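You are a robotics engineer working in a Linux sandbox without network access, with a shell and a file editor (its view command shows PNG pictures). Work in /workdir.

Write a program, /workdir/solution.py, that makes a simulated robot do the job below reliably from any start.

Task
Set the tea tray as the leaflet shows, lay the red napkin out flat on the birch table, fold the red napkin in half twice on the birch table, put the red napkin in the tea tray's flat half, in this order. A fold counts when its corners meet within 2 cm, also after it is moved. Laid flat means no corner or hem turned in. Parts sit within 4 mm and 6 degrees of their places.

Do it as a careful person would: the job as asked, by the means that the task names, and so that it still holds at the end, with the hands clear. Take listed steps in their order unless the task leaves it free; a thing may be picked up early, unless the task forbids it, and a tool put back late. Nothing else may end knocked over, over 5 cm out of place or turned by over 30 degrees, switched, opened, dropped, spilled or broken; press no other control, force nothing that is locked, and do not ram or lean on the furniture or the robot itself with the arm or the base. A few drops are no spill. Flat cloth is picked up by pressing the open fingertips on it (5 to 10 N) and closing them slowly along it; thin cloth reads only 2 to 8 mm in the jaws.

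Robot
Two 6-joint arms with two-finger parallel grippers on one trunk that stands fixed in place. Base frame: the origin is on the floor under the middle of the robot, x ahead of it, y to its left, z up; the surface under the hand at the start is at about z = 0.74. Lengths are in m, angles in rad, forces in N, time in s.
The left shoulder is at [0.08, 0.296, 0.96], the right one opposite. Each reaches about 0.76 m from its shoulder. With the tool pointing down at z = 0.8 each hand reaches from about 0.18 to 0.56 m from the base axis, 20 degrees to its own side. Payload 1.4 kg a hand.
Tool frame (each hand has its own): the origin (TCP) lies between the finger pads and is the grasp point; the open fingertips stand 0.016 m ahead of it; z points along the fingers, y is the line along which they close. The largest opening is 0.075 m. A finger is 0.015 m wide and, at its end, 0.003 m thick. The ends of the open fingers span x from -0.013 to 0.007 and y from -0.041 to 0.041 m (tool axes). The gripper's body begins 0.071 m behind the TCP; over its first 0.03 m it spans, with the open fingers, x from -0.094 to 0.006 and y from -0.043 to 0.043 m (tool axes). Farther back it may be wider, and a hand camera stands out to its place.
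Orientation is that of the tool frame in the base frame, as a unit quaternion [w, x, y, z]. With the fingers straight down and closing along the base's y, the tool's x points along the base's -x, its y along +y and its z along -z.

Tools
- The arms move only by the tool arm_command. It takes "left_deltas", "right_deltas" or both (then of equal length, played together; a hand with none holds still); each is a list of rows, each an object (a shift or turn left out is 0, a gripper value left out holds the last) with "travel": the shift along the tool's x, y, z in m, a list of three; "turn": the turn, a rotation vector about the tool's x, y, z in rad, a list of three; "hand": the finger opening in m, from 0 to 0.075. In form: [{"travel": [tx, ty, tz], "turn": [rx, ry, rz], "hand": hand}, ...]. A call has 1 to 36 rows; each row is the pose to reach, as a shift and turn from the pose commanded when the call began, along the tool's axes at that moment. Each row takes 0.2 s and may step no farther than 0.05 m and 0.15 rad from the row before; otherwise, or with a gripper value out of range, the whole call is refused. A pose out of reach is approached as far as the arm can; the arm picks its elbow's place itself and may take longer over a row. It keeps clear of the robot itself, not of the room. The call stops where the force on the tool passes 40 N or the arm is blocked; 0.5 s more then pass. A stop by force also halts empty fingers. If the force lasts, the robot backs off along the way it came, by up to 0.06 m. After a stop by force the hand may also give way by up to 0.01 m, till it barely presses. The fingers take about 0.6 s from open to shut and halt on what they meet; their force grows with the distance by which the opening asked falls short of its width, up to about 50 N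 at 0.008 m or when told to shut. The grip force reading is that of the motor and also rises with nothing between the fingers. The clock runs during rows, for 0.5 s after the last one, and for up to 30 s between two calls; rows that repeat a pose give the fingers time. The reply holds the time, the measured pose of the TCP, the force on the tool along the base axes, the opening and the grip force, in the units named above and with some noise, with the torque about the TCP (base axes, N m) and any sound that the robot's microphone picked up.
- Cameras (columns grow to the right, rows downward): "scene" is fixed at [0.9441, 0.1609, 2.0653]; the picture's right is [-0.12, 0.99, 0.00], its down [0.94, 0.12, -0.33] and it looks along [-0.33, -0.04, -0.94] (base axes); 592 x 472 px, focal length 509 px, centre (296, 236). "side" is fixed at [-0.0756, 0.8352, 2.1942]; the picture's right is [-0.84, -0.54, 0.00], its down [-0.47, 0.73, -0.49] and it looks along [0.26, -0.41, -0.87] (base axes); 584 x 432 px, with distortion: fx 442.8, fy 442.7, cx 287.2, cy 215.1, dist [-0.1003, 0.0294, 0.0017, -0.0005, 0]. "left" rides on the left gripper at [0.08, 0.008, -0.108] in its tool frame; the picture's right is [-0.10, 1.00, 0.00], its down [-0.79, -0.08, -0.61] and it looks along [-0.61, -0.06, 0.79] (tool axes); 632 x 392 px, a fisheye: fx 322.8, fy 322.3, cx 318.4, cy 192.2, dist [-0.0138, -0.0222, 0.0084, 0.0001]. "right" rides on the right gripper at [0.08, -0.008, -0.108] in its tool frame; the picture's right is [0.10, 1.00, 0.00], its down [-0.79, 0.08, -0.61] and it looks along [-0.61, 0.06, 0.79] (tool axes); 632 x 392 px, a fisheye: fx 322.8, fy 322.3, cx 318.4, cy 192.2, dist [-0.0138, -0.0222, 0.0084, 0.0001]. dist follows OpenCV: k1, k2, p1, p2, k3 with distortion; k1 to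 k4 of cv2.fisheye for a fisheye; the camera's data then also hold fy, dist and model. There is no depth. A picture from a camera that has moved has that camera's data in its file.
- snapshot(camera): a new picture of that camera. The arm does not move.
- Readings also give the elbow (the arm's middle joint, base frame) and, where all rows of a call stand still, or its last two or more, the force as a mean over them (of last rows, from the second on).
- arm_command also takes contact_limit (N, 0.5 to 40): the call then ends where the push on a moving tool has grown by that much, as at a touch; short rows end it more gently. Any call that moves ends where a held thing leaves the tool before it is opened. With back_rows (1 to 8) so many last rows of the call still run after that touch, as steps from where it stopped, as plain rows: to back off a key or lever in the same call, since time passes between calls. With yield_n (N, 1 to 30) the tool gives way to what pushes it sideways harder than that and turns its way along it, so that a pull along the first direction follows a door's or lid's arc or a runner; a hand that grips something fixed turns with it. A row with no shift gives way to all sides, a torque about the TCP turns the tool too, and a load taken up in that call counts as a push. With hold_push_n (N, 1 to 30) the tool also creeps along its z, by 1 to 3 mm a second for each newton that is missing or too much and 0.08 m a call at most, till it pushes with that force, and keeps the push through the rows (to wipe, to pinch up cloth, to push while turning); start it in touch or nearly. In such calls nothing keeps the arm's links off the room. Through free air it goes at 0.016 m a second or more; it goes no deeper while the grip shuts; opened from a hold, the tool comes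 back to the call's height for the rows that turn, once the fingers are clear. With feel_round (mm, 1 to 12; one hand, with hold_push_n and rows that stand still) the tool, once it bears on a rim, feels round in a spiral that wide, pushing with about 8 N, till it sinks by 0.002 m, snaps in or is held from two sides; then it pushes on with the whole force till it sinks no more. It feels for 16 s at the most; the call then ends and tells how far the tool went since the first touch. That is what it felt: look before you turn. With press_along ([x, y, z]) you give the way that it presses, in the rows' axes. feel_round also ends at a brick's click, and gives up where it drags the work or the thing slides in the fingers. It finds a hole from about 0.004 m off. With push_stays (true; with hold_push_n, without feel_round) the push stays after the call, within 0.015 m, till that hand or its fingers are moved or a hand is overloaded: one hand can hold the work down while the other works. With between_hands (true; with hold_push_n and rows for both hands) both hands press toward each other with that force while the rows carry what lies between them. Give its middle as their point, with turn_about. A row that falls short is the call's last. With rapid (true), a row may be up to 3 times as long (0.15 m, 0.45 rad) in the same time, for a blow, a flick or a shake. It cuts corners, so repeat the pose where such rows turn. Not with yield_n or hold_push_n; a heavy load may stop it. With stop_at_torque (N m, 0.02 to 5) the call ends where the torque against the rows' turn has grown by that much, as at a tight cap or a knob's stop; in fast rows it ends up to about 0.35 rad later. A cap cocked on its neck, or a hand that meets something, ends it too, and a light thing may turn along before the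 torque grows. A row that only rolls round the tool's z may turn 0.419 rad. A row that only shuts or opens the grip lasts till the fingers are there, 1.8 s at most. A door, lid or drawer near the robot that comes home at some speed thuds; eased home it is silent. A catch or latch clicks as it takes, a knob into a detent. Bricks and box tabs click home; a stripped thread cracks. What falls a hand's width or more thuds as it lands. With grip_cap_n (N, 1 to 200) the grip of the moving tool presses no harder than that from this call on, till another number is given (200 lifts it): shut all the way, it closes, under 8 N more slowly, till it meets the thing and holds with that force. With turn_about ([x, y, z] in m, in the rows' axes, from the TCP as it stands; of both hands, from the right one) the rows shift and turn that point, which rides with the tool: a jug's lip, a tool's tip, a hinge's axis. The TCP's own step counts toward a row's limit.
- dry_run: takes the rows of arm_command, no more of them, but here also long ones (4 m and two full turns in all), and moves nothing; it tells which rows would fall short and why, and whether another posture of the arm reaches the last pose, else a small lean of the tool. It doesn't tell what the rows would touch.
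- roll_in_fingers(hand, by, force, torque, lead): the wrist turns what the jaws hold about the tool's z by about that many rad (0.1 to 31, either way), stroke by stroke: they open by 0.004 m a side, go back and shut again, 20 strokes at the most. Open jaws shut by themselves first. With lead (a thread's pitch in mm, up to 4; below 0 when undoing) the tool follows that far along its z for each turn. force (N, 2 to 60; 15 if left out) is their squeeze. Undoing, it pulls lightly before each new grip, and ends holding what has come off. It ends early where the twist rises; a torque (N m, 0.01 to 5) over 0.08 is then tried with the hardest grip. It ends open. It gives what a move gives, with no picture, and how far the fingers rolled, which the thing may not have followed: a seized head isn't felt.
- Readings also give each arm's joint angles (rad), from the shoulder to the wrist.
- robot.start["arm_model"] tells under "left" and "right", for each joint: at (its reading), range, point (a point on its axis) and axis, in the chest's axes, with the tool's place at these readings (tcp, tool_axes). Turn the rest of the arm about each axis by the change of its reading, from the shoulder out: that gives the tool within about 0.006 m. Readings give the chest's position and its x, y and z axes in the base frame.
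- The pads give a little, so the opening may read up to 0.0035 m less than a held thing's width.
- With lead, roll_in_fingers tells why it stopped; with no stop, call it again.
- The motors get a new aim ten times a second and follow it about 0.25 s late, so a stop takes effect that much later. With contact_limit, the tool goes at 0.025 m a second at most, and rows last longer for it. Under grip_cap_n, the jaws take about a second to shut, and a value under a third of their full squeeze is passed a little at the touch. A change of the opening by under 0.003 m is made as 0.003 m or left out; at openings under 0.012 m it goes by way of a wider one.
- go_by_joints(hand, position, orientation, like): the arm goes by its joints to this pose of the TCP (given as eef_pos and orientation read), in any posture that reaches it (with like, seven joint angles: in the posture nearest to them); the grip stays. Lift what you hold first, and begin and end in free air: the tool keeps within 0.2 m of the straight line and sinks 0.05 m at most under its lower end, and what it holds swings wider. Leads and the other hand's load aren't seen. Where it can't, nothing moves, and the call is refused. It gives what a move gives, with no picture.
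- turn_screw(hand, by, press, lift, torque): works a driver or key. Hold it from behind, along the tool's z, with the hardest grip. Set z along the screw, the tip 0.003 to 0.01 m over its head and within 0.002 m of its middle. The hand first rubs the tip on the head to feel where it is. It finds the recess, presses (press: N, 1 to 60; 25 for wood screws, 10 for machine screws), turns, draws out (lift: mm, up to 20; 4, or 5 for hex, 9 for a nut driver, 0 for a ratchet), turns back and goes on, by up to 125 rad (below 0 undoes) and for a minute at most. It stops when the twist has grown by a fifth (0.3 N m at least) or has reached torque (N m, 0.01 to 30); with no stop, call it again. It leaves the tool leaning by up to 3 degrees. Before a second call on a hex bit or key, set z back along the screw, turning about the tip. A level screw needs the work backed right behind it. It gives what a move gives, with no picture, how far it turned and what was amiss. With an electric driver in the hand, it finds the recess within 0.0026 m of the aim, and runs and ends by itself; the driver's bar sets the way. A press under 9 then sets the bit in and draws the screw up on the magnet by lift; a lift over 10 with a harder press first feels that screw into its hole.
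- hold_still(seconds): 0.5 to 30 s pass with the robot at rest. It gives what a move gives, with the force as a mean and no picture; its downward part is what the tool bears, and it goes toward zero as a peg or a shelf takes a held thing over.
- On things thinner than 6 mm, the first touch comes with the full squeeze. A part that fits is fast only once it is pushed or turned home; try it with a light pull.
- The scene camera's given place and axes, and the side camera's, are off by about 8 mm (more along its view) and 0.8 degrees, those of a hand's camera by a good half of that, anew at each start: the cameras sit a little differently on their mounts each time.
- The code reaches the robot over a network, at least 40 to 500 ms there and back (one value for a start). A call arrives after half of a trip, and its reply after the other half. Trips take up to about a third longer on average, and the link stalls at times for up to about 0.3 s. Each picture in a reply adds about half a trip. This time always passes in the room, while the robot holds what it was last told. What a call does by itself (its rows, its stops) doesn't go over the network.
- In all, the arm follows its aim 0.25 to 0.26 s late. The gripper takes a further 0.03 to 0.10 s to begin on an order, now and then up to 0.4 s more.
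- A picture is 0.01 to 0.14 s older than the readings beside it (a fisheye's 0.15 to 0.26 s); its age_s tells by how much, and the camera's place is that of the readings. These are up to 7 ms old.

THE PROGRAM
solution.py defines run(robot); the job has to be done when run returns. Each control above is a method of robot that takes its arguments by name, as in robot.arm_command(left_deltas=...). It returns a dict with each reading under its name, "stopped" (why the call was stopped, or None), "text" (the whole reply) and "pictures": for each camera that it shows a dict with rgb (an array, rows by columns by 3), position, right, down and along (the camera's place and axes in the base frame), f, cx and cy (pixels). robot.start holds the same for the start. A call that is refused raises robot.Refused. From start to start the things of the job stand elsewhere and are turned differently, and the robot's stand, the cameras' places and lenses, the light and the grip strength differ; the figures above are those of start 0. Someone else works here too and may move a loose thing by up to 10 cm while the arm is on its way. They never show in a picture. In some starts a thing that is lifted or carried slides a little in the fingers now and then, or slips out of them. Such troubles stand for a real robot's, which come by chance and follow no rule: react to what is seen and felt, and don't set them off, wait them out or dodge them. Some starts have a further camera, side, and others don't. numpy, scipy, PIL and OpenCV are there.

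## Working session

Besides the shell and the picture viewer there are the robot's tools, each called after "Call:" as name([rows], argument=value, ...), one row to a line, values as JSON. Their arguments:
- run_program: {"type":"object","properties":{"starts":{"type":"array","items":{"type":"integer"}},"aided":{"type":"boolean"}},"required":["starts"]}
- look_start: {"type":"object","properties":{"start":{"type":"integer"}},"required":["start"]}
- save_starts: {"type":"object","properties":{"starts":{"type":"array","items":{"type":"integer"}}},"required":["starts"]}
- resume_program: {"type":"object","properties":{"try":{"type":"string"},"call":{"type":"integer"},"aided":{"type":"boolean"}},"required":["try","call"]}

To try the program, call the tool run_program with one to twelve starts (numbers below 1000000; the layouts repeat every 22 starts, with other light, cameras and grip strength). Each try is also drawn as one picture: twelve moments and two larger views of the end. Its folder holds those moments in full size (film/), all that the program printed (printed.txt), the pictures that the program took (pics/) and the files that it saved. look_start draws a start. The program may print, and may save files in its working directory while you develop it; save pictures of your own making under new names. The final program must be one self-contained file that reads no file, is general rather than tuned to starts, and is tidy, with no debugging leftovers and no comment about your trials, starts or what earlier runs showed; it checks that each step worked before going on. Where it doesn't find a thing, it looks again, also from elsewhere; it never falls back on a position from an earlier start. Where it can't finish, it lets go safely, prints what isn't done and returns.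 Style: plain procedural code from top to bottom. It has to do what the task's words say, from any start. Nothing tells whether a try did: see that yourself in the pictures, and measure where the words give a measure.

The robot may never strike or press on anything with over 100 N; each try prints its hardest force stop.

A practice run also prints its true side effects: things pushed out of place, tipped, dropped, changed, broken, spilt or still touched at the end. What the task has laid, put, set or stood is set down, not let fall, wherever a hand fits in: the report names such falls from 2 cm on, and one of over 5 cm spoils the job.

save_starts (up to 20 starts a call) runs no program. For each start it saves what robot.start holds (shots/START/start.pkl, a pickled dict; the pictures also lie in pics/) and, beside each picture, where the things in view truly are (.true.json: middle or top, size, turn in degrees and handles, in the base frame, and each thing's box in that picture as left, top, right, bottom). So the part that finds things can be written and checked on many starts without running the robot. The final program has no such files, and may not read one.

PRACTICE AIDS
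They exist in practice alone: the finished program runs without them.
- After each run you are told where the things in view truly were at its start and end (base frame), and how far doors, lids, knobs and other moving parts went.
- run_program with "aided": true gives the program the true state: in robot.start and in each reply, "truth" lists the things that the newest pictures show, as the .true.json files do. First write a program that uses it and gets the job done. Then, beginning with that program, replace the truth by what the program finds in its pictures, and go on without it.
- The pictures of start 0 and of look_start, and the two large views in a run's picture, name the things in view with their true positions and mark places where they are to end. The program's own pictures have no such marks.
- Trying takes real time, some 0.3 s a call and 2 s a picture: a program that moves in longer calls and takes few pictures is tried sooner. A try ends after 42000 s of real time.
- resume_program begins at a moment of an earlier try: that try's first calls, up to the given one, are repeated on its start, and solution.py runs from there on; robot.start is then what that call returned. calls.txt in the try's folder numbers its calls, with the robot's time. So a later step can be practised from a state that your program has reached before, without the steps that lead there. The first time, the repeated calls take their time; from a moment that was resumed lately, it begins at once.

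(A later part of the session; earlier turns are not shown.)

```bash
cd /workdir && cat src/h_fold.py
```

```text
# ---------------------------------------------------------------- folding

BITE = 0.018                               # a pleat reaches this far up between the fingers
HANG = SIDE / 2 - BITE                     # how far the hems hang below the fingertips
HEM_INSET = 0.011                          # a fold's crease is pinched this far from its end
RIDGE = 0.061                              # for the second fold, the first crease's middle is lifted this high
DRAG = 0.016                               # and drawn this far away from the hems;
RIDGE_INSET = 0.039                        # the ridge is taken this far from them,
RIDGE_OPENING = 0.068                      # from this opening,
RIDGE_SLOPE = 18 * DEG                     # where it falls by this much
RIDGE_BITE = 0.038                         # and reaches this far up between the fingers
TWO_LAYERS = 0.0017                        # a pleat of two layers reads thicker than this,
WHOLE_RIDGE = (0.0023, 0.007)              # and their ridge between these
SPREAD = 0.006                             # the hands part by this much to keep the ridge taut


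def lifted_to(far):
    """Steps that lift cloth by its crease till it hangs free, and carry it to `far` from where it is to end."""
    high = HANG + 0.035
    return [(0, 0, 0.4 * high), (0, 0, 0.8 * high)] + [(share, share * far, high) for share in (0.25, 0.5, 0.75, 1)]


def first_fold_places(w):
    """Ways to lay the first fold: the crease is drawn toward the robot's left, and some way on so that no hem stays
    rolled under. Each is (worth, the crease's middle, the direction across it, steps)."""
    descent = np.array([(1, 1, 1), (1, 0.76, 0.84), (1, 0.5, 0.58), (1, 0.25, 0.28), (1, 0.09, 0.06), (1, 0, 0)])
    places = []
    for ahead, aside, across in grid((0.08, 0.02), (0.09, 0.03), (15 * DEG, 15 * DEG)) + (0.16, -0.25, -60 * DEG):
        middle = table_spot(w, ahead, aside)
        things, edges = free_room(w, rim_of(middle + 0.04 * toward(across), across, (SIDE / 4 + 0.04, SIDE / 2)))
        if things > 0.005 and edges > -0.07:
            line = {"left": middle - (SIDE / 4 - 0.011) * toward(across),
                    "right": middle + (SIDE / 4 - RIDGE_INSET) * toward(across)}
            _, _, marks, faults = ridge_grips(w, line)
            worth = 1.5 * np.max(np.where(marks > 0, marks, -1) - faults)
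            worth += 0.5 * aside - 5 * max(0, 0.025 - things) - 3 * max(0, 0.01 - edges)
            places += [(worth + 6 * far, middle - (SIDE / 4 - BITE) * toward(across), across,
                        lifted_to(far) + list(descent * (1, far, HANG))) for far in (0.2, 0.24)]
    return places


def crease_frame(middle, across, level=0.0, tip_over=0.0):
    """The frame of a held crease: x across it, y along it to the left hand; `tip_over` points the fingers back."""
    return pose(np.r_[middle, TABLE_Z + level], rot(across * UP) @ rot((0, tip_over, 0)))


def frame_of(line):
    return crease_frame((line["left"] + line["right"]) / 2, bearing(line["left"] - line["right"]) - np.pi / 2)


def ridge_grips(w, line):
    """Each hand's ways to take the second crease, leaning away from the other; the right one then swings to bring the
    ridge level. Returns the poses that take it, those that hold it (in its frame), and each pair's mark and fault."""
    reach, taking, holding, faults = np.linalg.norm(line["left"] - line["right"]) / 2, {}, {}, []
    for hand, side, shares, spread in (("left", 1, [0], 0), ("right", -1, [1, 0.5, 0], SPREAD)):
        ways = [(lean * DEG, share, flip) for lean in (20, 25, 30, 35, 40, 44, 48) for share in shares for flip in (1, -1)]
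        before, holding[hand] = (np.array([fingertips((0, side * (reach + held * spread)), -side * flip * np.pi / 2,
                                                      flip * (lean - held * share * RIDGE_SLOPE), -TABLE_Z)
                                           for lean, share, flip in ways]) for held in (0, 1))
        taking[hand] = frame_of(line) @ before
        faults.append([0.5 * abs(lean - 40 * DEG) + shares[0] - share for lean, share, _ in ways])
    marks = [np.minimum.outer(*(pose_marks(w, hand, taking[hand]) for hand in HANDS)), apart_marks(w, taking),
             apart_marks(w, {hand: frame_of(line) @ holding[hand] for hand in HANDS})]
    return taking, holding, np.min(marks, 0), np.add.outer(*faults)


def second_fold_ways(w, first):
    """Ways to carry the second crease from its `first` frame: it is drawn up over the table's near edge, which sweeps
    all four layers back. Each is a worth and the frames on the way."""
    ways, start = [], bearing(first[:2, 0])
    for ahead, aside, across in grid((0.03, 0.015), (0.06, 0.03), (15 * DEG, 15 * DEG)) + (0.15, -0.24, 15 * DEG):
        crease = table_spot(w, ahead, aside)
        things, edges = free_room(w, rim_of(crease - (SIDE / 4 - BITE) * toward(across), across, (SIDE / 4, SIDE / 4)))
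        behind = min(0.045 + SIDE / 4 * np.sin(across), table_spot(w, 0, aside)[0] - PLATE[0] - 0.022)
        far = (ahead + behind) / np.cos(across)
        if things > 0.01 and behind > 0.02 + SIDE / 4 * np.sin(across):
            worth = 2 * aside - across - 10 * max(0, 0.005 - edges) - 5 * max(0, 0.04 - things)
            corner = crease + turned((0.01, 0.055), across)
            worth += np.clip(taking_mark(w, {"left": corner}, across + 135 * DEG), -1.5, 0.4)
            steps = lifted_to(far) + [(1, far, HANG - 0.03), (1, far / 2 + 0.01, HANG / 2), (1, 0.02, 0.028), (1, 0, 0.008)]
            for hanging, lying in np.array([(10, 10), (25, 10), (40, 10), (25, 25), (40, 25), (-5, -5)]) * DEG:
                frames = [crease_frame(first[:2, 3] + share * (crease - first[:2, 3]) - back * toward(across),
                                       start + share * wrapped(across - start), up,
                                       share * lying + back / far * (hanging - lying)) for share, back, up in steps]
                ways.append((worth - 0.5 * abs(lying - 10 * DEG) - 0.2 * abs(hanging - lying), np.array(frames)))
    return sorted(ways, key=lambda way: -way[0])


def middle_line(middles, first, inset):
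    """The hands' spots on the line from the middle of a side to the middle of the opposite one."""
    left, right = middles[first], middles[first - 2]
    along = unit(left - right)
    return {"left": left - inset[0] * along, "right": right + inset[1] * along}


def trail_of(route):
    """The direction in which cloth trails at the end of a route."""
    return unit(tip_of(route[-2])[:2] - tip_of(route[-1])[:2])


def lay_crease(w, routes, lag=0):
    """Bring a held crease down to the table with both halves trailing."""
    carry(w, routes, 0.1, lag)
    w["trail"] = trail_of(routes["left"])
    shot(w, "laid", HANDS)  #DBG


def smooth_top(w):
    """Stroke the top layer taut from where the left hand holds the crease, since it tends to lie in a wave there."""
    tip, upright = tip_of(aim(w, "right")), rot(tipped(bearing(w["trail"]), -20 * DEG))
    move(w, "right", pose(tip + 0.045 * UP, upright) @ shifted(aim(w, "right"), -tip), speed=0.06)
    spots = tip_of(hand_pose(w, "left"))[:2] + np.outer((0.085, 0.12), turned(w["trail"], -10 * DEG))
    mark, routes = plan_slide(w, {"right": spots})
    print("  smooth", round(mark, 2), describe(routes))  #DBG
    start, end = (shifted(frame, 0.002 * UP) for frame in routes["right"])
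    over, detour = poised(w, "right", start), np.r_[0.04 * w["trail"], 0.01]
    steps = [shifted(step, detour) for step in by_joints(w, "right", (aim(w, "right"), over), (0.2, 0.4, 0.6, 0.8))]
    if mark > -0.5 and has_cloth(w, "left") and move(w, "right", *steps, over, speed=0.15, grip=STROKE, rest=1):
        move(w, "right", shifted(start, 0.011 * UP), speed=0.04)
        settle(w, ["right"])
        press(w, {"right": start}, 3)
        shot(w, "smooth", ["right"])  #DBG
        move(w, "right", shifted(aim(w, "right"), (end - start)[:3, 3]), speed=0.03, rest=2)
        shot(w, "smooth", ["right"]); print("  slid", np.round((hand_pose(w, "right") - start)[:3, 3] * 1000), np.round((end - start)[:3, 3] * 1000))  #DBG
        withdraw(w, ["right"], STROKE)


def plan_first_fold(w, middles):
    """The best way to fold the napkin by two of its hems' middles, twisting it only if need be: a mark and the routes."""
    places, best = first_fold_places(w), (0, None)
    for stiffness, first in product((12, 3), range(4)):
        spots = middle_line(middles, first, (HEM_INSET, HEM_INSET))
        along, fault = spots["left"] - spots["right"], int(stiffness < 12)
        closing, reach = bearing(along) - np.pi / 2, np.linalg.norm(along) / 2
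        choices = [(worth - fault, crease_spots(middle, across, reach), {hand: across for hand in HANDS},
                    wrapped(across - closing), toward(across), tipped(across, 35 * DEG), steps)
                   for worth, middle, across, steps in places if worth - fault + 1 > best[0]]
        plan = plan_carry(w, spots, {hand: closing for hand in HANDS}, choices, (30, 30, stiffness, 2))
        best = max(best, plan, key=lambda plan: plan[0])
    return best


def make_handy(w, red, outline):
    """Slide and turn the flat napkin to where it is easiest to fold."""
    middle, square = table_spot(w, SIDE / 2 + 0.012, MIDDLE + 0.045), toward(np.arange(4) * np.pi / 2) * SIDE / 2
    angle = max(w["places"]["table"][2] + np.array([0, 8, 14]) * DEG,
                key=lambda angle: plan_first_fold(w, middle + turned(square, angle))[0])
    shift_napkin(w, red, outline, middle, wrapped(angle - bearing(sides_of(four_corners(outline))[0]), np.pi / 2))


def first_fold(w, red, outline):
    """Fold the flat napkin by the middles of two opposite hems. True if it was lifted."""
    for _ in range(3):
        mark, routes = plan_first_fold(w, side_middles(outline))
        print("  fold", round(mark, 2), routes and describe(routes))  #DBG
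        if routes:
            taken = take_cloth(w, red, routes, 8, smooth=True, eased=True)
            if taken:
                lay_crease(w, routes, 0.012)
                let_down(w, ["right"])
                smooth_top(w)
                let_down(w, ["left"])
                withdraw(w, ["left"], 0.015)
            return taken
        make_handy(w, red, outline)
        red, outline = see_napkin(w)
        if not is_flat(outline, True):
            break
    return False


def see_folded(w):
    """The map of the folded napkin and its outline, with the corners that hang over the table's near edge filled in."""
    red, outline = see_napkin(w)
    seen = outline[table_coords(w, outline)[:, 0] > 0.006]
    corners = four_corners(seen)
    corners = np.roll(corners, -table_coords(w, corners)[:, 0].argmin(), 0)
    ahead = table_coords(w, corners)[:, 0]
    if len(seen) < len(outline) and (ahead[0] < -0.008 or ahead[1::2].min() < 0.014):
        for index in np.flatnonzero(ahead[1::2] < 0.014) * 2 + 1:
            side = corners[index] - corners[2]
            corners[index] = corners[2] + unit(side) * max(np.linalg.norm(side), SIDE / (1 + (np.linalg.norm(side) < 0.2)))
        corners[0] = corners[1] + corners[3] - corners[2]
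        whole = evenly_spaced(corners[[0, 1, 2, 3, 0]])
        points = np.vstack([seen, whole[table_coords(w, whole)[:, 0] <= 0.006]])
        outline = evenly_spaced(points[np.argsort(bearing(points - points.mean(0)))])
    return red, outline


def creased_side(w, outline):
    """Which side of the folded napkin is the crease that the hands last held."""
    middles = side_middles(outline)
    return np.argmin(unit(middles - middles.mean(0)) @ w["trail"])


def plan_second_fold(w, line):
    """The best way to take the second crease at the hands' spots and to lay it down: a mark and the routes."""
    (taking, holding, grip_marks, faults), best = ridge_grips(w, line), (-np.inf, None)
    for worth, frames in second_fold_ways(w, frame_of(line)):
        if worth + 0.5 <= best[0]:
            break
        poses = {hand: frames @ holding[hand][:, None] for hand in HANDS}
        poses["right"][:, :-2, 2, 3] -= RIDGE_BITE - BITE
        poses["right"][:, -2:, :2, 3] -= (RIDGE_BITE - BITE) * unit(frames[-1, :2, 0])
        marks = [pose_marks(w, hand, poses[hand].reshape(-1, 4, 4)).reshape(-1, len(frames)).min(1) for hand in HANDS]
        marks = np.minimum(np.minimum.outer(*marks), grip_marks)
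        worths = worth + np.where(marks > 0, np.minimum(marks, 0.5), -np.inf) - faults
        picks = np.unravel_index(worths.argmax(), worths.shape)
        routes = {hand: [taking[hand][pick], *poses[hand][pick]] for hand, pick in zip(HANDS, picks)}
        if worths.max() > best[0] and route_mark(w, routes) > 0:
            best = (worths.max(), routes)
    return best


def regrip(w, hand, by):
    """Loosen the fingers round a standing pleat, move them along it and shut them again."""
    set_grip(w, hand, 0.014)
    move(w, hand, shifted(aim(w, hand), by), speed=0.03, rest=1)
    for _ in range(2):
        set_grip(w, hand, 0, 1)
    print("  regrip", opening(w, hand))  #DBG


def take_ridge(w, left, right):
    """Lift the crease with the left hand and close the right one on the ridge; if it doesn't hold both layers, draw the
    ridge up farther and try again. `left` and `right` are the hands' poses on the flat cloth. True if it is held."""
    along, level = unit(tip_of(right) - tip_of(left)), 0.007
    for more in (0, 0.012, 0.024):
        drag = DRAG + more
        move(w, "left", shifted(left, (RIDGE + more / 3) * UP + (0.008 - drag) * along), speed=0.05, rest=2)
        shot(w, "ridge", ["right"])  #DBG
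        ridge = shifted(right, level * UP - (0.008 + drag) * along)
        move(w, "right", shifted(ridge, 0.03 * UP + 0.01 * along), shifted(ridge, 0.004 * UP), speed=0.05)
        shot(w, "astride", ["right"])  #DBG
        set_grip(w, "right", 0.045)
        settle(w, ["right"])
        move(w, "right", ridge, speed=0.03, rest=2)
        for width in (0.022, 0.01, 0, 0):
            play(w, {"right": [ridge]}, {"right": width})
        shot(w, "took", ["right"])  #DBG
        if WHOLE_RIDGE[0] < opening(w, "right") < WHOLE_RIDGE[1] + more / 4:
            return True
        level = 0.007 if has_cloth(w, "right") else 0
        set_grip(w, "right", RIDGE_OPENING, 4)
        move(w, "right", shifted(ridge, 0.04 * UP + 0.02 * along), speed=0.05)
    return False


def second_fold(w, red, outline, inset):
    """Fold the halved napkin across. Fingers pressed on its open side would take up the top layer only, so the left
    hand lifts the middle of the crease, `inset` from it, and the right one takes the ridge that this raises in both layers.

    True if the left hand closed on nothing.
    """
    line = middle_line(side_middles(outline), creased_side(w, outline), (inset, RIDGE_INSET))
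    mark, routes = plan_second_fold(w, line)
    print("  fold", round(mark, 2), routes and describe(routes))  #DBG
    targets = routes and hover(w, {hand: route[0] for hand, route in routes.items()}, red, PINCH, True)
    if not targets:
        return False
    left, right = (targets[hand] for hand in HANDS)
    along = unit(tip_of(right) - tip_of(left))
    move(w, "right", shifted(right, 0.06 * UP + 0.03 * along), speed=0.08, grip=RIDGE_OPENING)
    pressed = pinch(w, {"left": left}, 9)
    for _ in range(2):
        if has_cloth(w, "left") and opening(w, "left") < TWO_LAYERS:
            regrip(w, "left", -0.007 * along - 0.001 * UP)
            left = shifted(left, -0.007 * along)
    if not has_cloth(w, "left"):
        withdraw(w, HANDS)
        return True
    if not take_ridge(w, left, right):
        move(w, "left", shifted(left, 0.01 * UP), speed=0.05)
        unpinch(w, pressed)
        withdraw(w, HANDS)
        return False
    spare = apart(left, targets["left"])[0]
    routes["left"] = [shifted(frame, spare * unit(tip_of(frame) - tip_of(other))) for frame, other in zip(*routes.values())]
    lay_crease(w, routes)
    let_down(w, HANDS)
    withdraw(w, HANDS, 0.015)
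    return False


# ---------------------------------------------------------------- putting the napkin in the tray

CORNER_INSET = 0.014                       # the folded napkin is taken this far from its closed corner
INTO_TRAY = [(0, 0, 0.035), (0.3, 0.08, 0.07), (1, 0.27, 0.07), (1, 0.2, 0.07), (1, 0.1, 0.05), (1, 0.03, 0.02), (1, 0, 0)]


def tray_places(w, inward):
    """Ways to draw the folded napkin by its closed corner over the tray's near right corner into the flat half."""
    tray = w["places"]["tray"]
    trail, places = tray[2] - 135 * DEG, []
    for margin in (0.024, 0.031, 0.038, 0.044, 0.05, 0.056):
        corner = apply(on_table(tray), (TRAY_INSIDE[0] - margin, INSERT_EDGE - min(margin, 0.038), 0))[:2]
        for tilt in np.array([0, 15, 23, 30, 36]) * DEG:
            places.append((-20 * margin - 0.3 * tilt, {"left": corner + CORNER_INSET * toward(trail)},
                           {"left": trail + np.pi / 2}, wrapped(trail - inward), toward(trail),
                           tipped(trail + np.pi / 2, tilt), INTO_TRAY))
    return places


def closed_corner(w, corners):
    """Which corner of the twice folded napkin is the middle of the cloth."""
    return np.argmin(unit(corners - corners.mean(0)) @ turned(w["trail"], np.pi / 4))


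def plan_to_tray(w, corner, inward):
    """The best way to draw the napkin into the tray by a corner, taken askew only if need be: a mark and the route."""
    for strictness in (8, 2, 0.5):
        mark, routes = plan_carry(w, {"left": corner + CORNER_INSET * toward(inward)}, {"left": inward + np.pi / 2},
                                  tray_places(w, inward), (strictness, 0, 0.4 * strictness, 0.05), TRAY_FLOOR + 0.005)
        if routes:
            break
    return mark, routes


def draw_into_tray(w, red, outline):
    """Squeeze the folded napkin's closed corner, which holds all four layers, and draw it into the tray."""
    corners = four_corners(outline)
    closed = closed_corner(w, corners)
    mark, routes = plan_to_tray(w, corners[closed], bearing(corners[closed - 2] - corners[closed]))
    print("  to tray", round(mark, 2), routes and describe(routes))  #DBG
    if routes and take_cloth(w, red, routes, 5, OPEN, True):
        shot(w, "taken", ["left"])  #DBG
        carry(w, routes, 0.08)
        shot(w, "laid", ["left"])  #DBG
        withdraw(w, ["left"], 0.035)
```

```bash
cd /workdir && for s in 468 473; do echo "=== $s"; grep -n -E "fold |FOLD|BAD|smooth|hover|took|regrip" runs/145_start$s/dbg.txt | cut -c1-230 | head -24; done
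```

```text
=== 468
397:  fold 3.12 {'l': [(84, 20), (30, 36)], 'r': [(84, 10), (30, 36)]}
412:  smooth 0.31 {'r': [(45, 40), (45, 40)]}
417:SHOT 704 smooth t 1101 open 0.49 top 24 sides [319, 6, 318, 4] diag [322, 315] z [1, 1, 2, 2] w [18, 30]
418:SHOT 706 smooth t 1104 open 0.51 top 24 sides [316, 22, 312, 3] diag [316, 313] z [1, 1, 1, 1] w [18, 30]
422:FOLD1 10:315 20:314 21:18 30:3 31:312 32:311 [155. 310. 151. 305.] 4 0.49
424:  fold -inf None
426:FOLD2 10:315 20:314 21:18 30:3 31:312 32:311 [155. 310. 152. 305.] 4 0.49
428:  fold -inf None
430:FOLD2 10:315 20:314 21:18 30:3 31:312 32:311 [155. 310. 151. 306.] 5 0.49
432:  fold -inf None
434:FOLD2 10:315 20:314 21:18 30:3 31:312 32:311 [155. 311. 152. 305.] 4 0.49
436:  fold -inf None
438:FOLD2 10:315 20:314 21:18 30:3 31:312 32:311 [155. 310. 152. 305.] 4 0.49
440:  fold -inf None
442:FOLD2 10:315 20:314 21:18 30:3 31:312 32:311 [155. 310. 152. 305.] 5 0.49
444:BAD second fold
580:  fold 3.04 {'l': [(-269, 10), (15, 40)], 'r': [(-269, 20), (12, 40)]}
595:  smooth 0.05 {'r': [(30, 48), (30, 48)]}
600:SHOT 1085 smooth t 1791 open 0.5 top 25 sides [21, 302, 9, 315] diag [320, 298] z [1, 2, 4, 5] w [18, 30]
601:SHOT 1087 smooth t 1793 open 0.49 top 25 sides [23, 300, 2, 317] diag [318, 299] z [1, 2, 4, 3] w [18, 27]
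605:FOLD1 10:21 20:316 21:299 30:314 31:296 32:5 [150. 311. 153. 306.] 12 0.483
607:BAD first fold
899:  fold 3.37 {'l': [(86, 0), (15, 40)], 'r': [(86, 20), (15, 40)]}
914:  smooth 0.1 {'r': [(45, 48), (45, 48)]}
=== 473
362:  fold 2.01 {'l': [(89, 30), (30, 36)], 'r': [(89, 10), (30, 36)]}
377:  smooth 0.31 {'r': [(45, 40), (45, 40)]}
382:SHOT 643 smooth t 1170 open 0.51 top 23 sides [310, 14, 316, 9] diag [321, 305] z [1, 9, 1, 1] w [21, 30]
383:SHOT 645 smooth t 1174 open 0.5 top 23 sides [309, 13, 316, 5] diag [318, 306] z [5, 9, 1, 1] w [21, 30]
387:FOLD1 10:308 20:317 21:12 30:4 31:305 32:315 [151. 312. 154. 312.] 7 0.493
389:  fold -inf None
391:FOLD2 10:308 20:317 21:12 30:4 31:305 32:315 [151. 312. 154. 311.] 7 0.493
393:  fold -inf None
395:FOLD2 10:308 20:317 21:12 30:4 31:305 32:315 [151. 312. 154. 311.] 8 0.493
397:  fold -inf None
399:FOLD2 10:308 20:317 21:12 30:4 31:305 32:315 [151. 312. 154. 312.] 7 0.493
401:  fold -inf None
403:FOLD2 10:308 20:317 21:12 30:4 31:305 32:315 [150. 312. 154. 312.] 8 0.493
405:  fold -inf None
407:FOLD2 10:308 20:317 21:12 30:4 31:305 32:315 [150. 312. 154. 311.] 8 0.493
409:BAD second fold
693:Stopped: the napkin could not be laid flat. Not done: lay the napkin flat, fold it in half, fold it in half again, put it in the tray.
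```

```bash
cd /workdir && for s in 464 470 472; do echo "=== $s"; awk '/FOLD1|fold1/{p=1} p{print} /BAD second/{if(p)exit}' runs/145_start$s/dbg.txt | cut -c1-200 | head -34; done; diff src_bak23/f_hands.py src/f_hands.py
```

```text
=== 464
SHOT 607 fold1 t 1100 open 0.53 top 17 sides [310, 24, 315, 16] diag [331, 293] z [1, 8, 1, 1] w [751, 751]
FOLD1 10:309 20:331 21:24 30:16 31:293 32:314 [150. 329. 156. 311.] 11 0.504
CHECKPOINT fold1_607 call 607 t 1099.6
  fold 0.22 {'l': [(-62, 44), (-90, 45)], 'r': [(-62, 35), (-90, 20)]}
  fresh red 0.0
  look 612 [  0.     0.     0.56 113.  ] [ 0.3 -1.8  6.4  3.9 -0.   1.   0.   0.   0.   0.   0. ]
  cloth shift left [ 2. -6.] 0.9
  look 613 [ 0.    0.    0.57 67.  ] [ 1.4 -5.7  2.2  5.6  0.3  2.2  0.   0.   0.   0.   0. ]
  cloth shift right [-2. -0.] 1.0
  !! 620 1124.9 ['right hand out of reach, approached as far as the arm can: row 3 (row 3: joint 4 at its end (1 is at the shoulder); short by 0.009 m and 0.0 rad)']
  above {'l': array([ 0. ,  0.9, 10.2])}
  press {'l': (array([ 2.3, -1.6, -0. ]), 9.1, 0.2)}
  press {'l': (array([ 1.6, -3.3,  0. ]), 7.0, 0.2)}
  press {'l': (array([ 2.2, -2.4, -0.1]), 7.9, 0.2)}
  pinch {'l': (0.0022, array([ 1.4, -3. ,  1.3]))}
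SHOT 634 ridge t 1147 open 0.43 top 76 sides [268, 25, 279, 11] diag [289, 257] z [1, 8, 1, 1] w [22, 680]
SHOT 636 astride t 1150 open 0.43 top 76 sides [267, 25, 279, 10] diag [288, 257] z [1, 8, 1, 1] w [22, 680]
SHOT 644 took t 1162 open 0.37 top 78 sides [218, 28, 243, 2] diag [243, 217] z [2, 8, 1, 1] w [22, 67]
SHOT 646 hang t 1168 open 0.1 top 186 sides [31, 116, 21, 97] diag [94, 121] z [33, 55, -16, -14] w [23, 67]
SHOT 649 laid t 1175 open 0.29 top 53 sides [14, 113, 17, 114] diag [102, 123] z [1, 8, -1, 0] w [23, 67]
  let down [np.float64(0.04), np.float64(0.04)]
SHOT 662 fold2 t 1197 open 0.33 top 29 sides [15, 111, 15, 113] diag [102, 122] z [1, 9, 0, 0] w [749, 751]
FOLD2 10:14 20:101 21:111 30:112 31:121 32:15 [224. 281. 148. 149.] 60 0.306
CHECKPOINT fold2_662 call 662 t 1197.2
BAD second fold
=== 470
SHOT 620 fold1 t 868 open 0.53 top 6 sides [311, 8, 316, 3] diag [318, 309] z [2, 5, 1, 1] w [749, 749]
FOLD1 10:311 20:317 21:7 30:3 31:309 32:315 [152. 315. 154. 313.] 5 0.5
CHECKPOINT fold1_620 call 620 t 868.0
  fold -0.43 {'l': [(-45, 44), (-90, 45)], 'r': [(-45, 25), (-90, 19)]}
  fresh red 0.0
  look 626 [  0.     0.     0.65 137.  ] [ 0.5  0.7  7.1 -0.5  0.3 -1.6  0.   0.   0.   0.   0. ]
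  cloth shift left [-0. -2.] 0.99
  look 627 [ 0.27  4.    0.63 71.  ] [ 1.5  0.6 -3.2 -6.  13.4 -0.9 -0.2 -0.  -0.9  0.   0. ]
  cloth shift right [-0.  2.] 1.0
  !! 634 891.9 ['right hand out of reach, approached as far as the arm can: row 3 (row 3: joint 4 at its end (1 is at the shoulder); short by 0.009 m and 0.0 rad)']
  above {'l': array([-1.3,  1.2,  9.9])}
  press {'l': (array([ 1.9, -2.6,  0.6]), 7.5, -0.0)}
  press {'l': (array([ 2.5, -2.8,  0.4]), 6.3, 0.1)}
  press {'l': (array([ 3.3, -1.6,  0.4]), 5.9, -0.1)}
  pinch {'l': (0.0022, array([ 4.3, -3.4,  3.7]))}
SHOT 648 ridge t 909 open 0.42 top 78 sides [269, 8, 274, 3] diag [277, 267] z [2, 5, 1, 1] w [22, 678]
SHOT 650 astride t 912 open 0.41 top 77 sides [264, 8, 269, 3] diag [271, 262] z [2, 5, 1, 1] w [22, 678]
SHOT 658 took t 920 open 0.35 top 78 sides [216, 8, 221, 2] diag [222, 215] z [2, 5, 1, 1] w [22, 90]
SHOT 662 ridge t 926 open 0.36 top 79 sides [210, 8, 217, 1] diag [216, 211] z [2, 5, 1, 1] w [22, 678]
SHOT 664 astride t 928 open 0.36 top 79 sides [210, 8, 217, 1] diag [216, 211] z [2, 5, 1, 1] w [22, 678]
SHOT 672 took t 935 open 0.33 top 80 sides [194, 8, 202, 1] diag [201, 195] z [2, 5, 1, 1] w [22, 77]
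SHOT 674 hang t 941 open 0.11 top 194 sides [40, 127, 12, 111] diag [101, 137] z [37, 60, -17, -18] w [22, 77]
SHOT 677 laid t 946 open 0.28 top 56 sides [18, 125, 10, 117] diag [110, 132] z [1, 4, -1, -1] w [22, 77]
  let down [np.float64(0.04), np.float64(0.04)]
SHOT 690 fold2 t 964 open 0.33 top 30 sides [18, 125, 10, 117] diag [109, 131] z [1, 4, -1, -1] w [749, 749]
FOLD2 10:17 20:109 21:124 30:116 31:131 32:10 [246. 301. 144. 157.] 67 0.316
CHECKPOINT fold2_690 call 690 t 963.5
BAD second fold
=== 472
SHOT 752 fold1 t 1064 open 0.51 top 22 sides [311, 5, 312, 6] diag [309, 315] z [2, 2, 1, 1] w [748, 746]
FOLD1 10:311 20:308 21:5 30:6 31:314 32:311 [153. 316. 150. 305.] 8 0.485
CHECKPOINT fold1_752 call 752 t 1064.1
  fold -0.1 {'l': [(-60, 44), (-90, 45)], 'r': [(-240, 30), (90, 16)]}
  fresh red 0.0
  look 758 [  0.     0.     0.54 106.  ] [-0.   0.8  3.  -0.9  5.2 -1.3  0.   0.   0.   0.   0. ]
  cloth shift left [-0. -2.] 0.96
  look 759 [  0.84 115.     0.65 121.  ] [-4.   1.2 -0.1 -1.3 -3.2  2.4 -0.2  0.1 -0.1  0.   0. ]
  cloth shift right [-0.  2.] 1.0
  !! 766 1089.9 ['right hand out of reach, approached as far as the arm can: row 5 (row 5: joint 4 at its end (1 is at the shoulder); short by 0.008 m and 0.0 rad)']
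  above {'l': array([-1.2, -1.7, 11.1])}
  press {'l': (array([ 0.6, -0.5, -0.3]), 9.0, 0.2)}
  press {'l': (array([ 1.8, -0.8, -1. ]), 10.3, 0.2)}
  press {'l': (array([ 2.2, -1.8, -1.6]), 13.0, 0.2)}
  pinch {'l': (0.0022, array([ 4.1, -2.9,  1.6]))}
SHOT 780 ridge t 1114 open 0.44 top 69 sides [300, 1, 303, 4] diag [299, 304] z [2, 2, 1, 1] w [22, 676]
SHOT 782 astride t 1116 open 0.43 top 70 sides [300, 1, 302, 3] diag [299, 303] z [2, 2, 1, 1] w [22, 676]
SHOT 790 took t 1123 open 0.43 top 71 sides [300, 1, 303, 3] diag [299, 303] z [2, 2, 1, 1] w [22, 0]
SHOT 794 ridge t 1130 open 0.43 top 74 sides [295, 2, 297, 4] diag [294, 298] z [3, 2, 1, 1] w [22, 678]
SHOT 796 astride t 1132 open 0.43 top 74 sides [297, 1, 300, 4] diag [297, 300] z [3, 2, 1, 1] w [22, 678]
SHOT 804 took t 1148 open 0.42 top 75 sides [296, 1, 299, 4] diag [296, 299] z [3, 2, 1, 1] w [22, 8]
SHOT 808 ridge t 1154 open 0.42 top 77 sides [299, 1, 302, 3] diag [299, 302] z [3, 2, 1, 1] w [22, 680]
SHOT 810 astride t 1156 open 0.42 top 77 sides [299, 1, 301, 4] diag [299, 302] z [3, 2, 1, 1] w [22, 680]
SHOT 818 took t 1168 open 0.43 top 78 sides [299, 1, 301, 3] diag [299, 301] z [3, 2, 1, 1] w [22, 0]
SHOT 831 fold2 t 1193 open 0.44 top 28 sides [307, 4, 307, 1] diag [307, 307] z [2, 2, 1, 1] w [748, 748]
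FOLD2 10:306 20:307 21:4 30:1 31:306 32:307 [146. 328. 190. 246.] 44 0.413
CHECKPOINT fold2_831 call 831 t 1192.6
BAD second fold
27c27
<     """Balls that hold an arm from its elbow on, for each of many tool poses: their middles and radii."""
---
>     """Balls that hold an arm from its elbow on, its wrist's motor last, for many tool poses: their middles and radii."""
32a33
>     motor = knuckle + (wrist - knuckle) / 3 + 0.06 * (np.sin(pitch) * out + np.cos(pitch) * UP)
36c37,38
<     return np.concatenate([links, at_each(frames, HAND_BALLS[:, :3])], 1), np.r_[[0.048] * 8, HAND_BALLS[:, 3]]
---
>     return (np.concatenate([links, at_each(frames, HAND_BALLS[:, :3]), motor[:, None]], 1),
>             np.r_[[0.048] * 8, HAND_BALLS[:, 3], 0.032])
43c45,46
<     return ((gaps - radii).min(3) - radii[:, None]).min(1) / 0.025 - 0.7
---
>     gaps -= radii + radii[:, None, None]
>     return np.minimum(gaps[:, :-1, :, :-1].min((1, 3)) / 0.025 - 0.7, gaps.min((1, 3)) / 0.004)
342d344
<     withdraw(w, hands, 0.015)
373c375
<     done = play(w, {hand: routes[hand][:1] * 7 + path[:29] for hand, path in paths.items()}, hold_push_n=3)
---
>     done = play(w, {hand: routes[hand][:1] * 7 + path[:29] for hand, path in paths.items()}, hold_push_n=4 if closings else 3)
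```

```bash
cd /workdir && cat t141.py | head -40; cat t140.py | head -40; for d in runs/14[1-5]_start*; do grep -E "SHOT [0-9]+ (ridge|took)" $d/dbg.txt | head -2 | awk -v d=$(basename $d) '{printf "%s top %s sides %s %s %s %s w %s | ", (NR==1?d:""), $9, $11,$12,$13,$14, $NF} END{print ""}'; done | grep start
```

```text
# t141.py RUNS cols scale: first ridge + took picture of each fold 2, cached to ridges.pkl
from dv import *
import sys,dv,os,re
C=pickle.load(open('ridges.pkl','rb')) if os.path.exists('ridges.pkl') else {}
ims=[];L=[]
for d in sum([sorted(glob.glob(f'runs/{r}*')) for r in sys.argv[1].split(',')],[]):
    run=d[5:]
    if run not in C:
        C[run]=[]; lines=open(d+'/dbg.txt').read().split('\n'); cur=None
        if not any(' ridge ' in l for l in lines): continue
        log=None
        for l in lines:
            p=l.split()
            if l.startswith('SHOT') and p[2] in('ridge','took'):
                w=state(run,int(p[1])); log=dv._L[run][0]; v=view_at(w,log,int(p[1])); v={k:(np.uint8(np.clip(x,0,255)) if k=='rgb' else x) for k,x in v.items() if k=='rgb' or np.size(x)<100}
                cur=cur or dict(shots=[]); cur['shots'].append((p[2],int(p[1]),v,{h:hand_pose(w,h) for h in HANDS},l[l.rfind('w ['):]))
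            if l.startswith('FOLD2') and cur:
                cur['gap']=max(map(int,re.findall(r':(\d+)',l))); C[run].append(cur); cur=None
        dv._L.clear()
    for c in C[run]:
        for tag,n,v,P,wd in c['shots'][:2]:
            im=v['rgb'][20:290,136:496].astype(np.float32); ims.append(np.uint8(np.clip(255*(im/np.percentile(im,99.5))**1.0,0,255))); L.append(f'{run[9:]} gap {c["gap"]}' if tag=='ridge' else wd)
pickle.dump(C,open('ridges.pkl','wb'))
sheet(ims,'a',int(sys.argv[2]),float(sys.argv[3]),L)
# t140.py RUN_startK[:n],... scale : fold-2 sequence per case (n-th fold 2): top view of half, ridge, took, hang l/r, top view after
from dv import *
import sys,dv
ims=[];L=[]
def hand(log,c):
    im=list(log[c][2]['pictures'].values())[0]['rgb'][0:330,96:536].astype(np.float32); return cv2.resize(np.uint8(np.clip(255*(im/np.percentile(im,99.5))**1.1,0,255)),(400,300))
def top(run,log,e):
    w=state(run,e); v=view_at(w,log,e); T=v['truth']; tb=w['places']['table']
    p=apply(on_table(tb)@inverse(on_table(np.r_[T['birch table']['top'][:2],0])),T['red napkin']['own_corners'])
    m=napkin_outline(w,red_map(w,v)).mean(0); res=.001; xs=m[0]+np.arange(.2,-.2,-res)[:400]; ys=m[1]+np.arange(.15,-.15,-res)[:300]
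    im=np.clip(top_view(v,v['rgb'],xs,ys,.004),0,255); im=np.uint8(255*(im/255)**1.5).copy()
    for i,q in enumerate(p): cv2.circle(im,(int((ys[0]-q[1])/res),int((xs[0]-q[0])/res)),3,[(0,0,255),(255,255,0),(0,255,255),(0,255,0)][i],-1)
    return np.rot90(im).copy()
for a in sys.argv[1].split(','):
    run,n=(a+':0').split(':')[:2]; log=load(run); S=[(int(l.split()[1]),l.split()[2]) for l in open(f'runs/{run}/dbg.txt') if l.startswith('SHOT')]
    b=[c for c,t in S if t=='fold2'][int(n)]; e=[c for c,t in S if t in('fold1','fold2') and c<b][-1]; S=[(c,t) for c,t in S if e<c<b]
    g=lambda tag,k=0:[c for c,t in S if t==tag][k]
    ims+=[top(run,log,e),hand(log,g('ridge')),hand(log,g('took')),hand(log,g('hang')+1),top(run,log,b)]; L+=[a,'ridge','took','hang r','']
    dv._L.clear()
sheet(ims,'a',5,float(sys.argv[2]),L)
141_start396 top 79 sides [267, 12, 275, 2] w 450] |  top 80 sides [208, 14, 221, 1] w 89] | 
141_start398 top 78 sides [261, 12, 268, 11] w 449] |  top 80 sides [201, 29, 229, 5] w 32] | 
141_start399 top 77 sides [263, 17, 274, 6] w 445] |  top 79 sides [206, 27, 231, 3] w 30] | 
141_start400 top 76 sides [259, 11, 268, 2] w 445] |  top 78 sides [182, 15, 192, 8] w 27] | 
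141_start401 top 78 sides [265, 5, 263, 4] w 450] |  top 80 sides [196, 4, 193, 2] w 25] | 
141_start402 top 74 sides [261, 9, 271, 5] w 450] |  top 76 sides [226, 9, 235, 5] w 34] | 
141_start404 top 73 sides [267, 7, 274, 6] w 451] |  top 75 sides [226, 8, 233, 6] w 30] | 
141_start405 top 81 sides [261, 11, 269, 4] w 450] |  top 82 sides [178, 14, 190, 2] w 29] | 
141_start406 top 77 sides [267, 2, 266, 6] w 445] |  top 79 sides [215, 3, 211, 5] w 30] | 
142_start408 top 77 sides [275, 9, 279, 8] w 449] |  top 79 sides [237, 5, 237, 6] w 26] | 
142_start409 top 82 sides [258, 16, 269, 9] w 449] |  top 82 sides [210, 22, 230, 7] w 25] | 
142_start410 top 76 sides [266, 9, 272, 2] w 450] |  top 78 sides [197, 22, 217, 1] w 27] | 
142_start411 top 81 sides [265, 14, 272, 19] w 449] |  top 82 sides [226, 18, 237, 16] w 110] | 
142_start412 top 77 sides [272, 7, 280, 2] w 445] |  top 78 sides [215, 8, 221, 3] w 31] | 
142_start413 top 76 sides [267, 9, 269, 7] w 450] |  top 77 sides [195, 4, 194, 7] w 27] | 
142_start414 top 78 sides [3, 266, 4, 260] w 450] |  top 80 sides [7, 201, 2, 194] w 28] | 
142_start415 top 73 sides [302, 21, 300, 14] w 451] |  top 74 sides [301, 21, 300, 13] w 0] | 
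142_start416 top 80 sides [264, 10, 273, 4] w 450] |  top 81 sides [223, 20, 240, 3] w 89] | 
142_start417 top 77 sides [267, 14, 276, 18] w 451] |  top 79 sides [201, 16, 216, 13] w 33] | 
142_start429 top 77 sides [262, 9, 268, 4] w 450] |  top 78 sides [192, 13, 199, 5] w 34] | 
143_start425 top 78 sides [277, 5, 276, 6] w 680] |  top 80 sides [193, 1, 177, 18] w 27] | 
144_start441 top 78 sides [5, 253, 3, 255] w 680] |  top 78 sides [4, 193, 2, 197] w 26] | 
144_start442 top 76 sides [265, 13, 273, 3] w 677] |  top 77 sides [184, 17, 199, 5] w 27] | 
144_start443 top 76 sides [266, 10, 276, 3] w 680] |  top 78 sides [221, 14, 236, 3] w 46] | 
144_start447 top 77 sides [261, 15, 271, 6] w 677] |  top 78 sides [210, 12, 217, 6] w 27] | 
144_start453 top 81 sides [261, 14, 274, 4] w 679] |  top 81 sides [188, 18, 204, 2] w 32] | 
144_start455 top 78 sides [263, 10, 271, 2] w 680] |  top 79 sides [200, 12, 214, 3] w 61] | 
144_start459 top 76 sides [3, 272, 8, 268] w 679] |  top 78 sides [1, 230, 9, 222] w 39] | 
144_start460 top 77 sides [4, 268, 3, 262] w 680] |  top 78 sides [4, 214, 5, 206] w 32] | 
145_start462 top 77 sides [269, 15, 282, 1] w 681] |  top 77 sides [217, 17, 235, 4] w 28] | 
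145_start463 top 76 sides [262, 7, 270, 3] w 679] |  top 77 sides [191, 8, 198, 2] w 24] | 
145_start464 top 76 sides [268, 25, 279, 11] w 680] |  top 78 sides [218, 28, 243, 2] w 67] | 
145_start465 top 78 sides [254, 13, 264, 4] w 675] |  top 80 sides [189, 12, 197, 1] w 25] | 
145_start466 top 77 sides [261, 15, 272, 5] w 675] |  top 78 sides [215, 14, 228, 4] w 35] | 
145_start467 top 77 sides [266, 9, 269, 4] w 680] |  top 78 sides [192, 8, 196, 2] w 31] | 
145_start468 top 77 sides [261, 8, 267, 2] w 678] |  top 79 sides [219, 9, 229, 3] w 30] | 
145_start469 top 72 sides [297, 20, 305, 8] w 678] |  top 74 sides [239, 26, 258, 2] w 26] | 
145_start470 top 78 sides [269, 8, 274, 3] w 678] |  top 78 sides [216, 8, 221, 2] w 90] | 
145_start471 top 77 sides [263, 12, 271, 3] w 681] |  top 78 sides [188, 12, 200, 5] w 26] | 
145_start472 top 69 sides [300, 1, 303, 4] w 676] |  top 71 sides [300, 1, 303, 3] w 0] | 
```

```bash
cd /workdir && time python3 t140.py 145_start464,145_start470,145_start472,145_start463 0.9 2>&1 | tail -3
```

```text
    g=lambda tag,k=0:[c for c,t in S if t==tag][k]
                     ~~~~~~~~~~~~~~~~~~~~~~~~~~^^^
IndexError: list index out of range
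real	0m3.466s
user	0m2.099s
sys	0m0.820s
```

View /workdir/v/a.png

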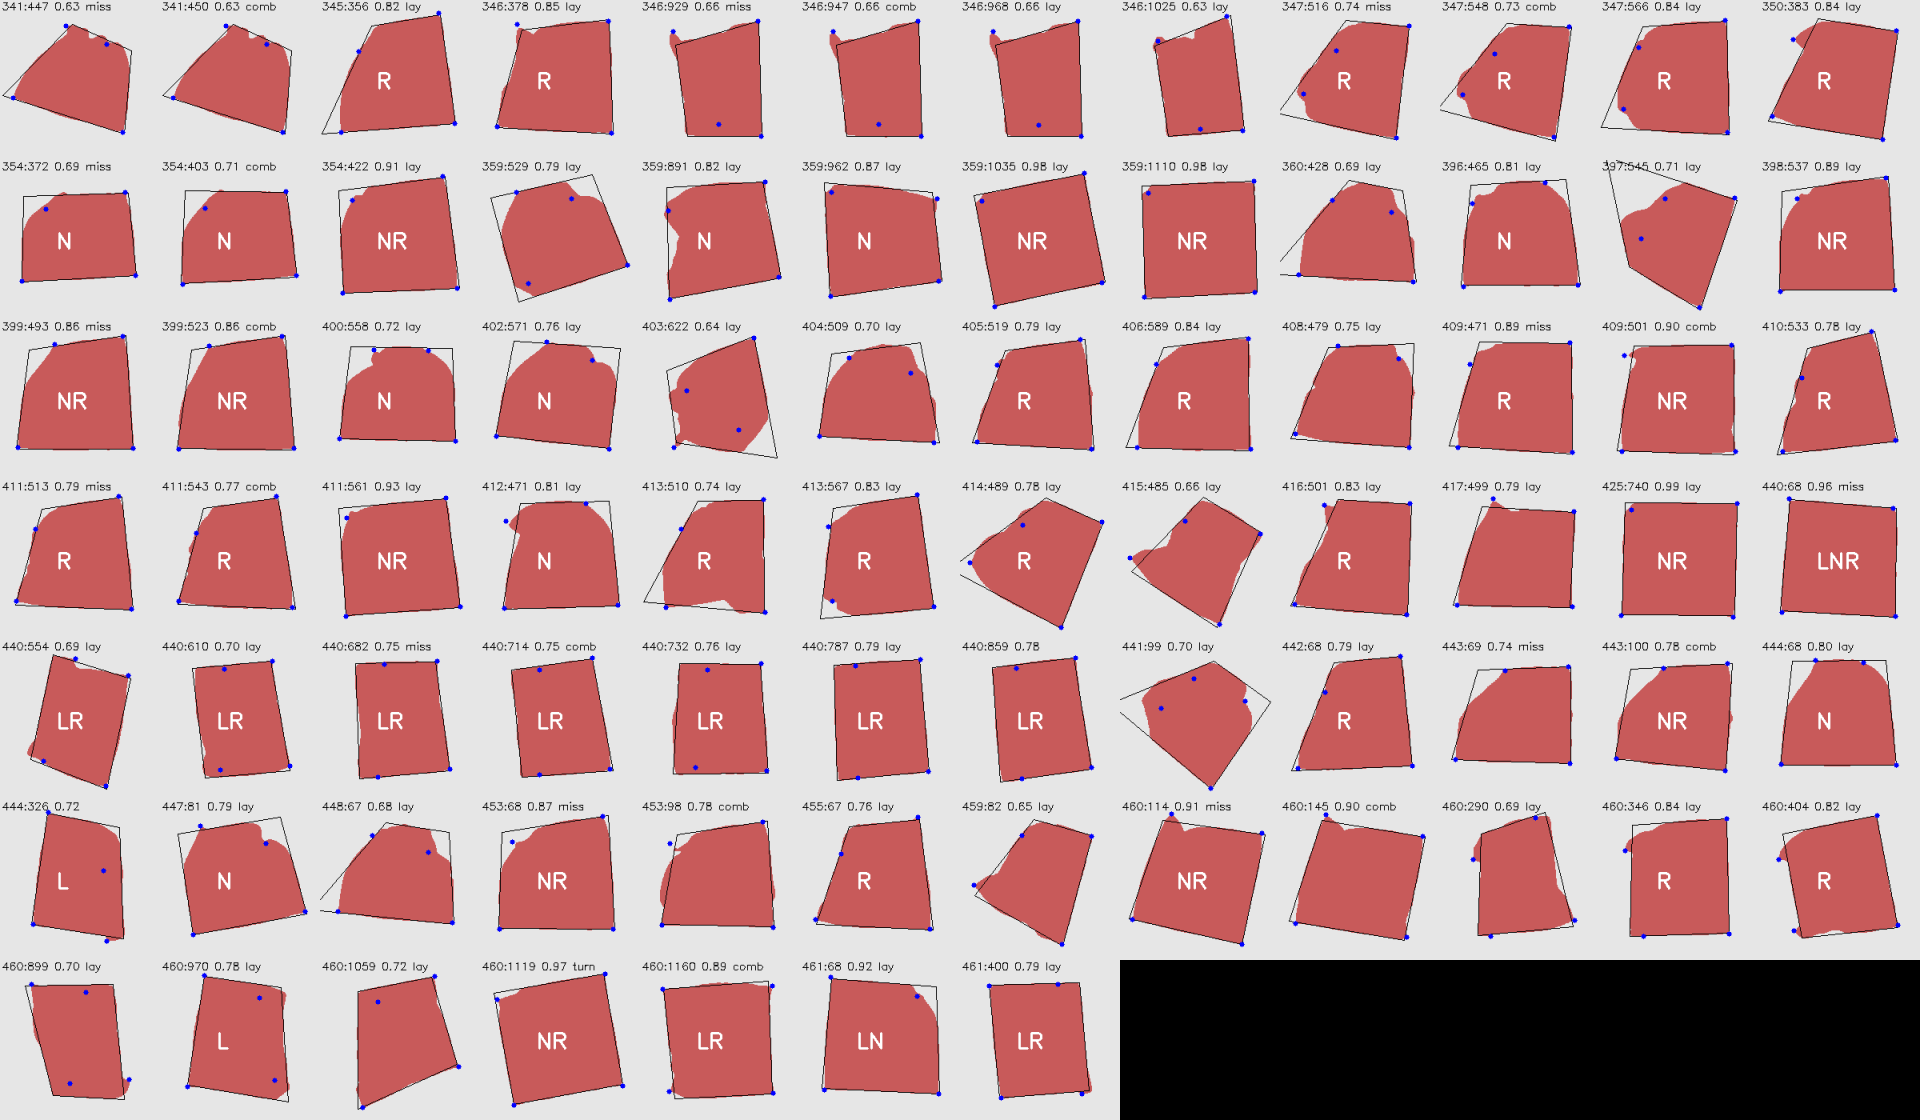

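```bash
cd /workdir && sed -e "s/hand(log,g('took')),hand(log,g('hang')+1)/hand(log,g('astride')),hand(log,g('took'))/; s/'took','hang r'/'astride','took'/" t140.py > t160.py && time python3 t160.py 145_start464,145_start470,145_start472,145_start463,145_start469 0.9 2>&1 | tail -3
```

```text
real	0m2.750s
user	0m2.023s
sys	0m0.769s
```

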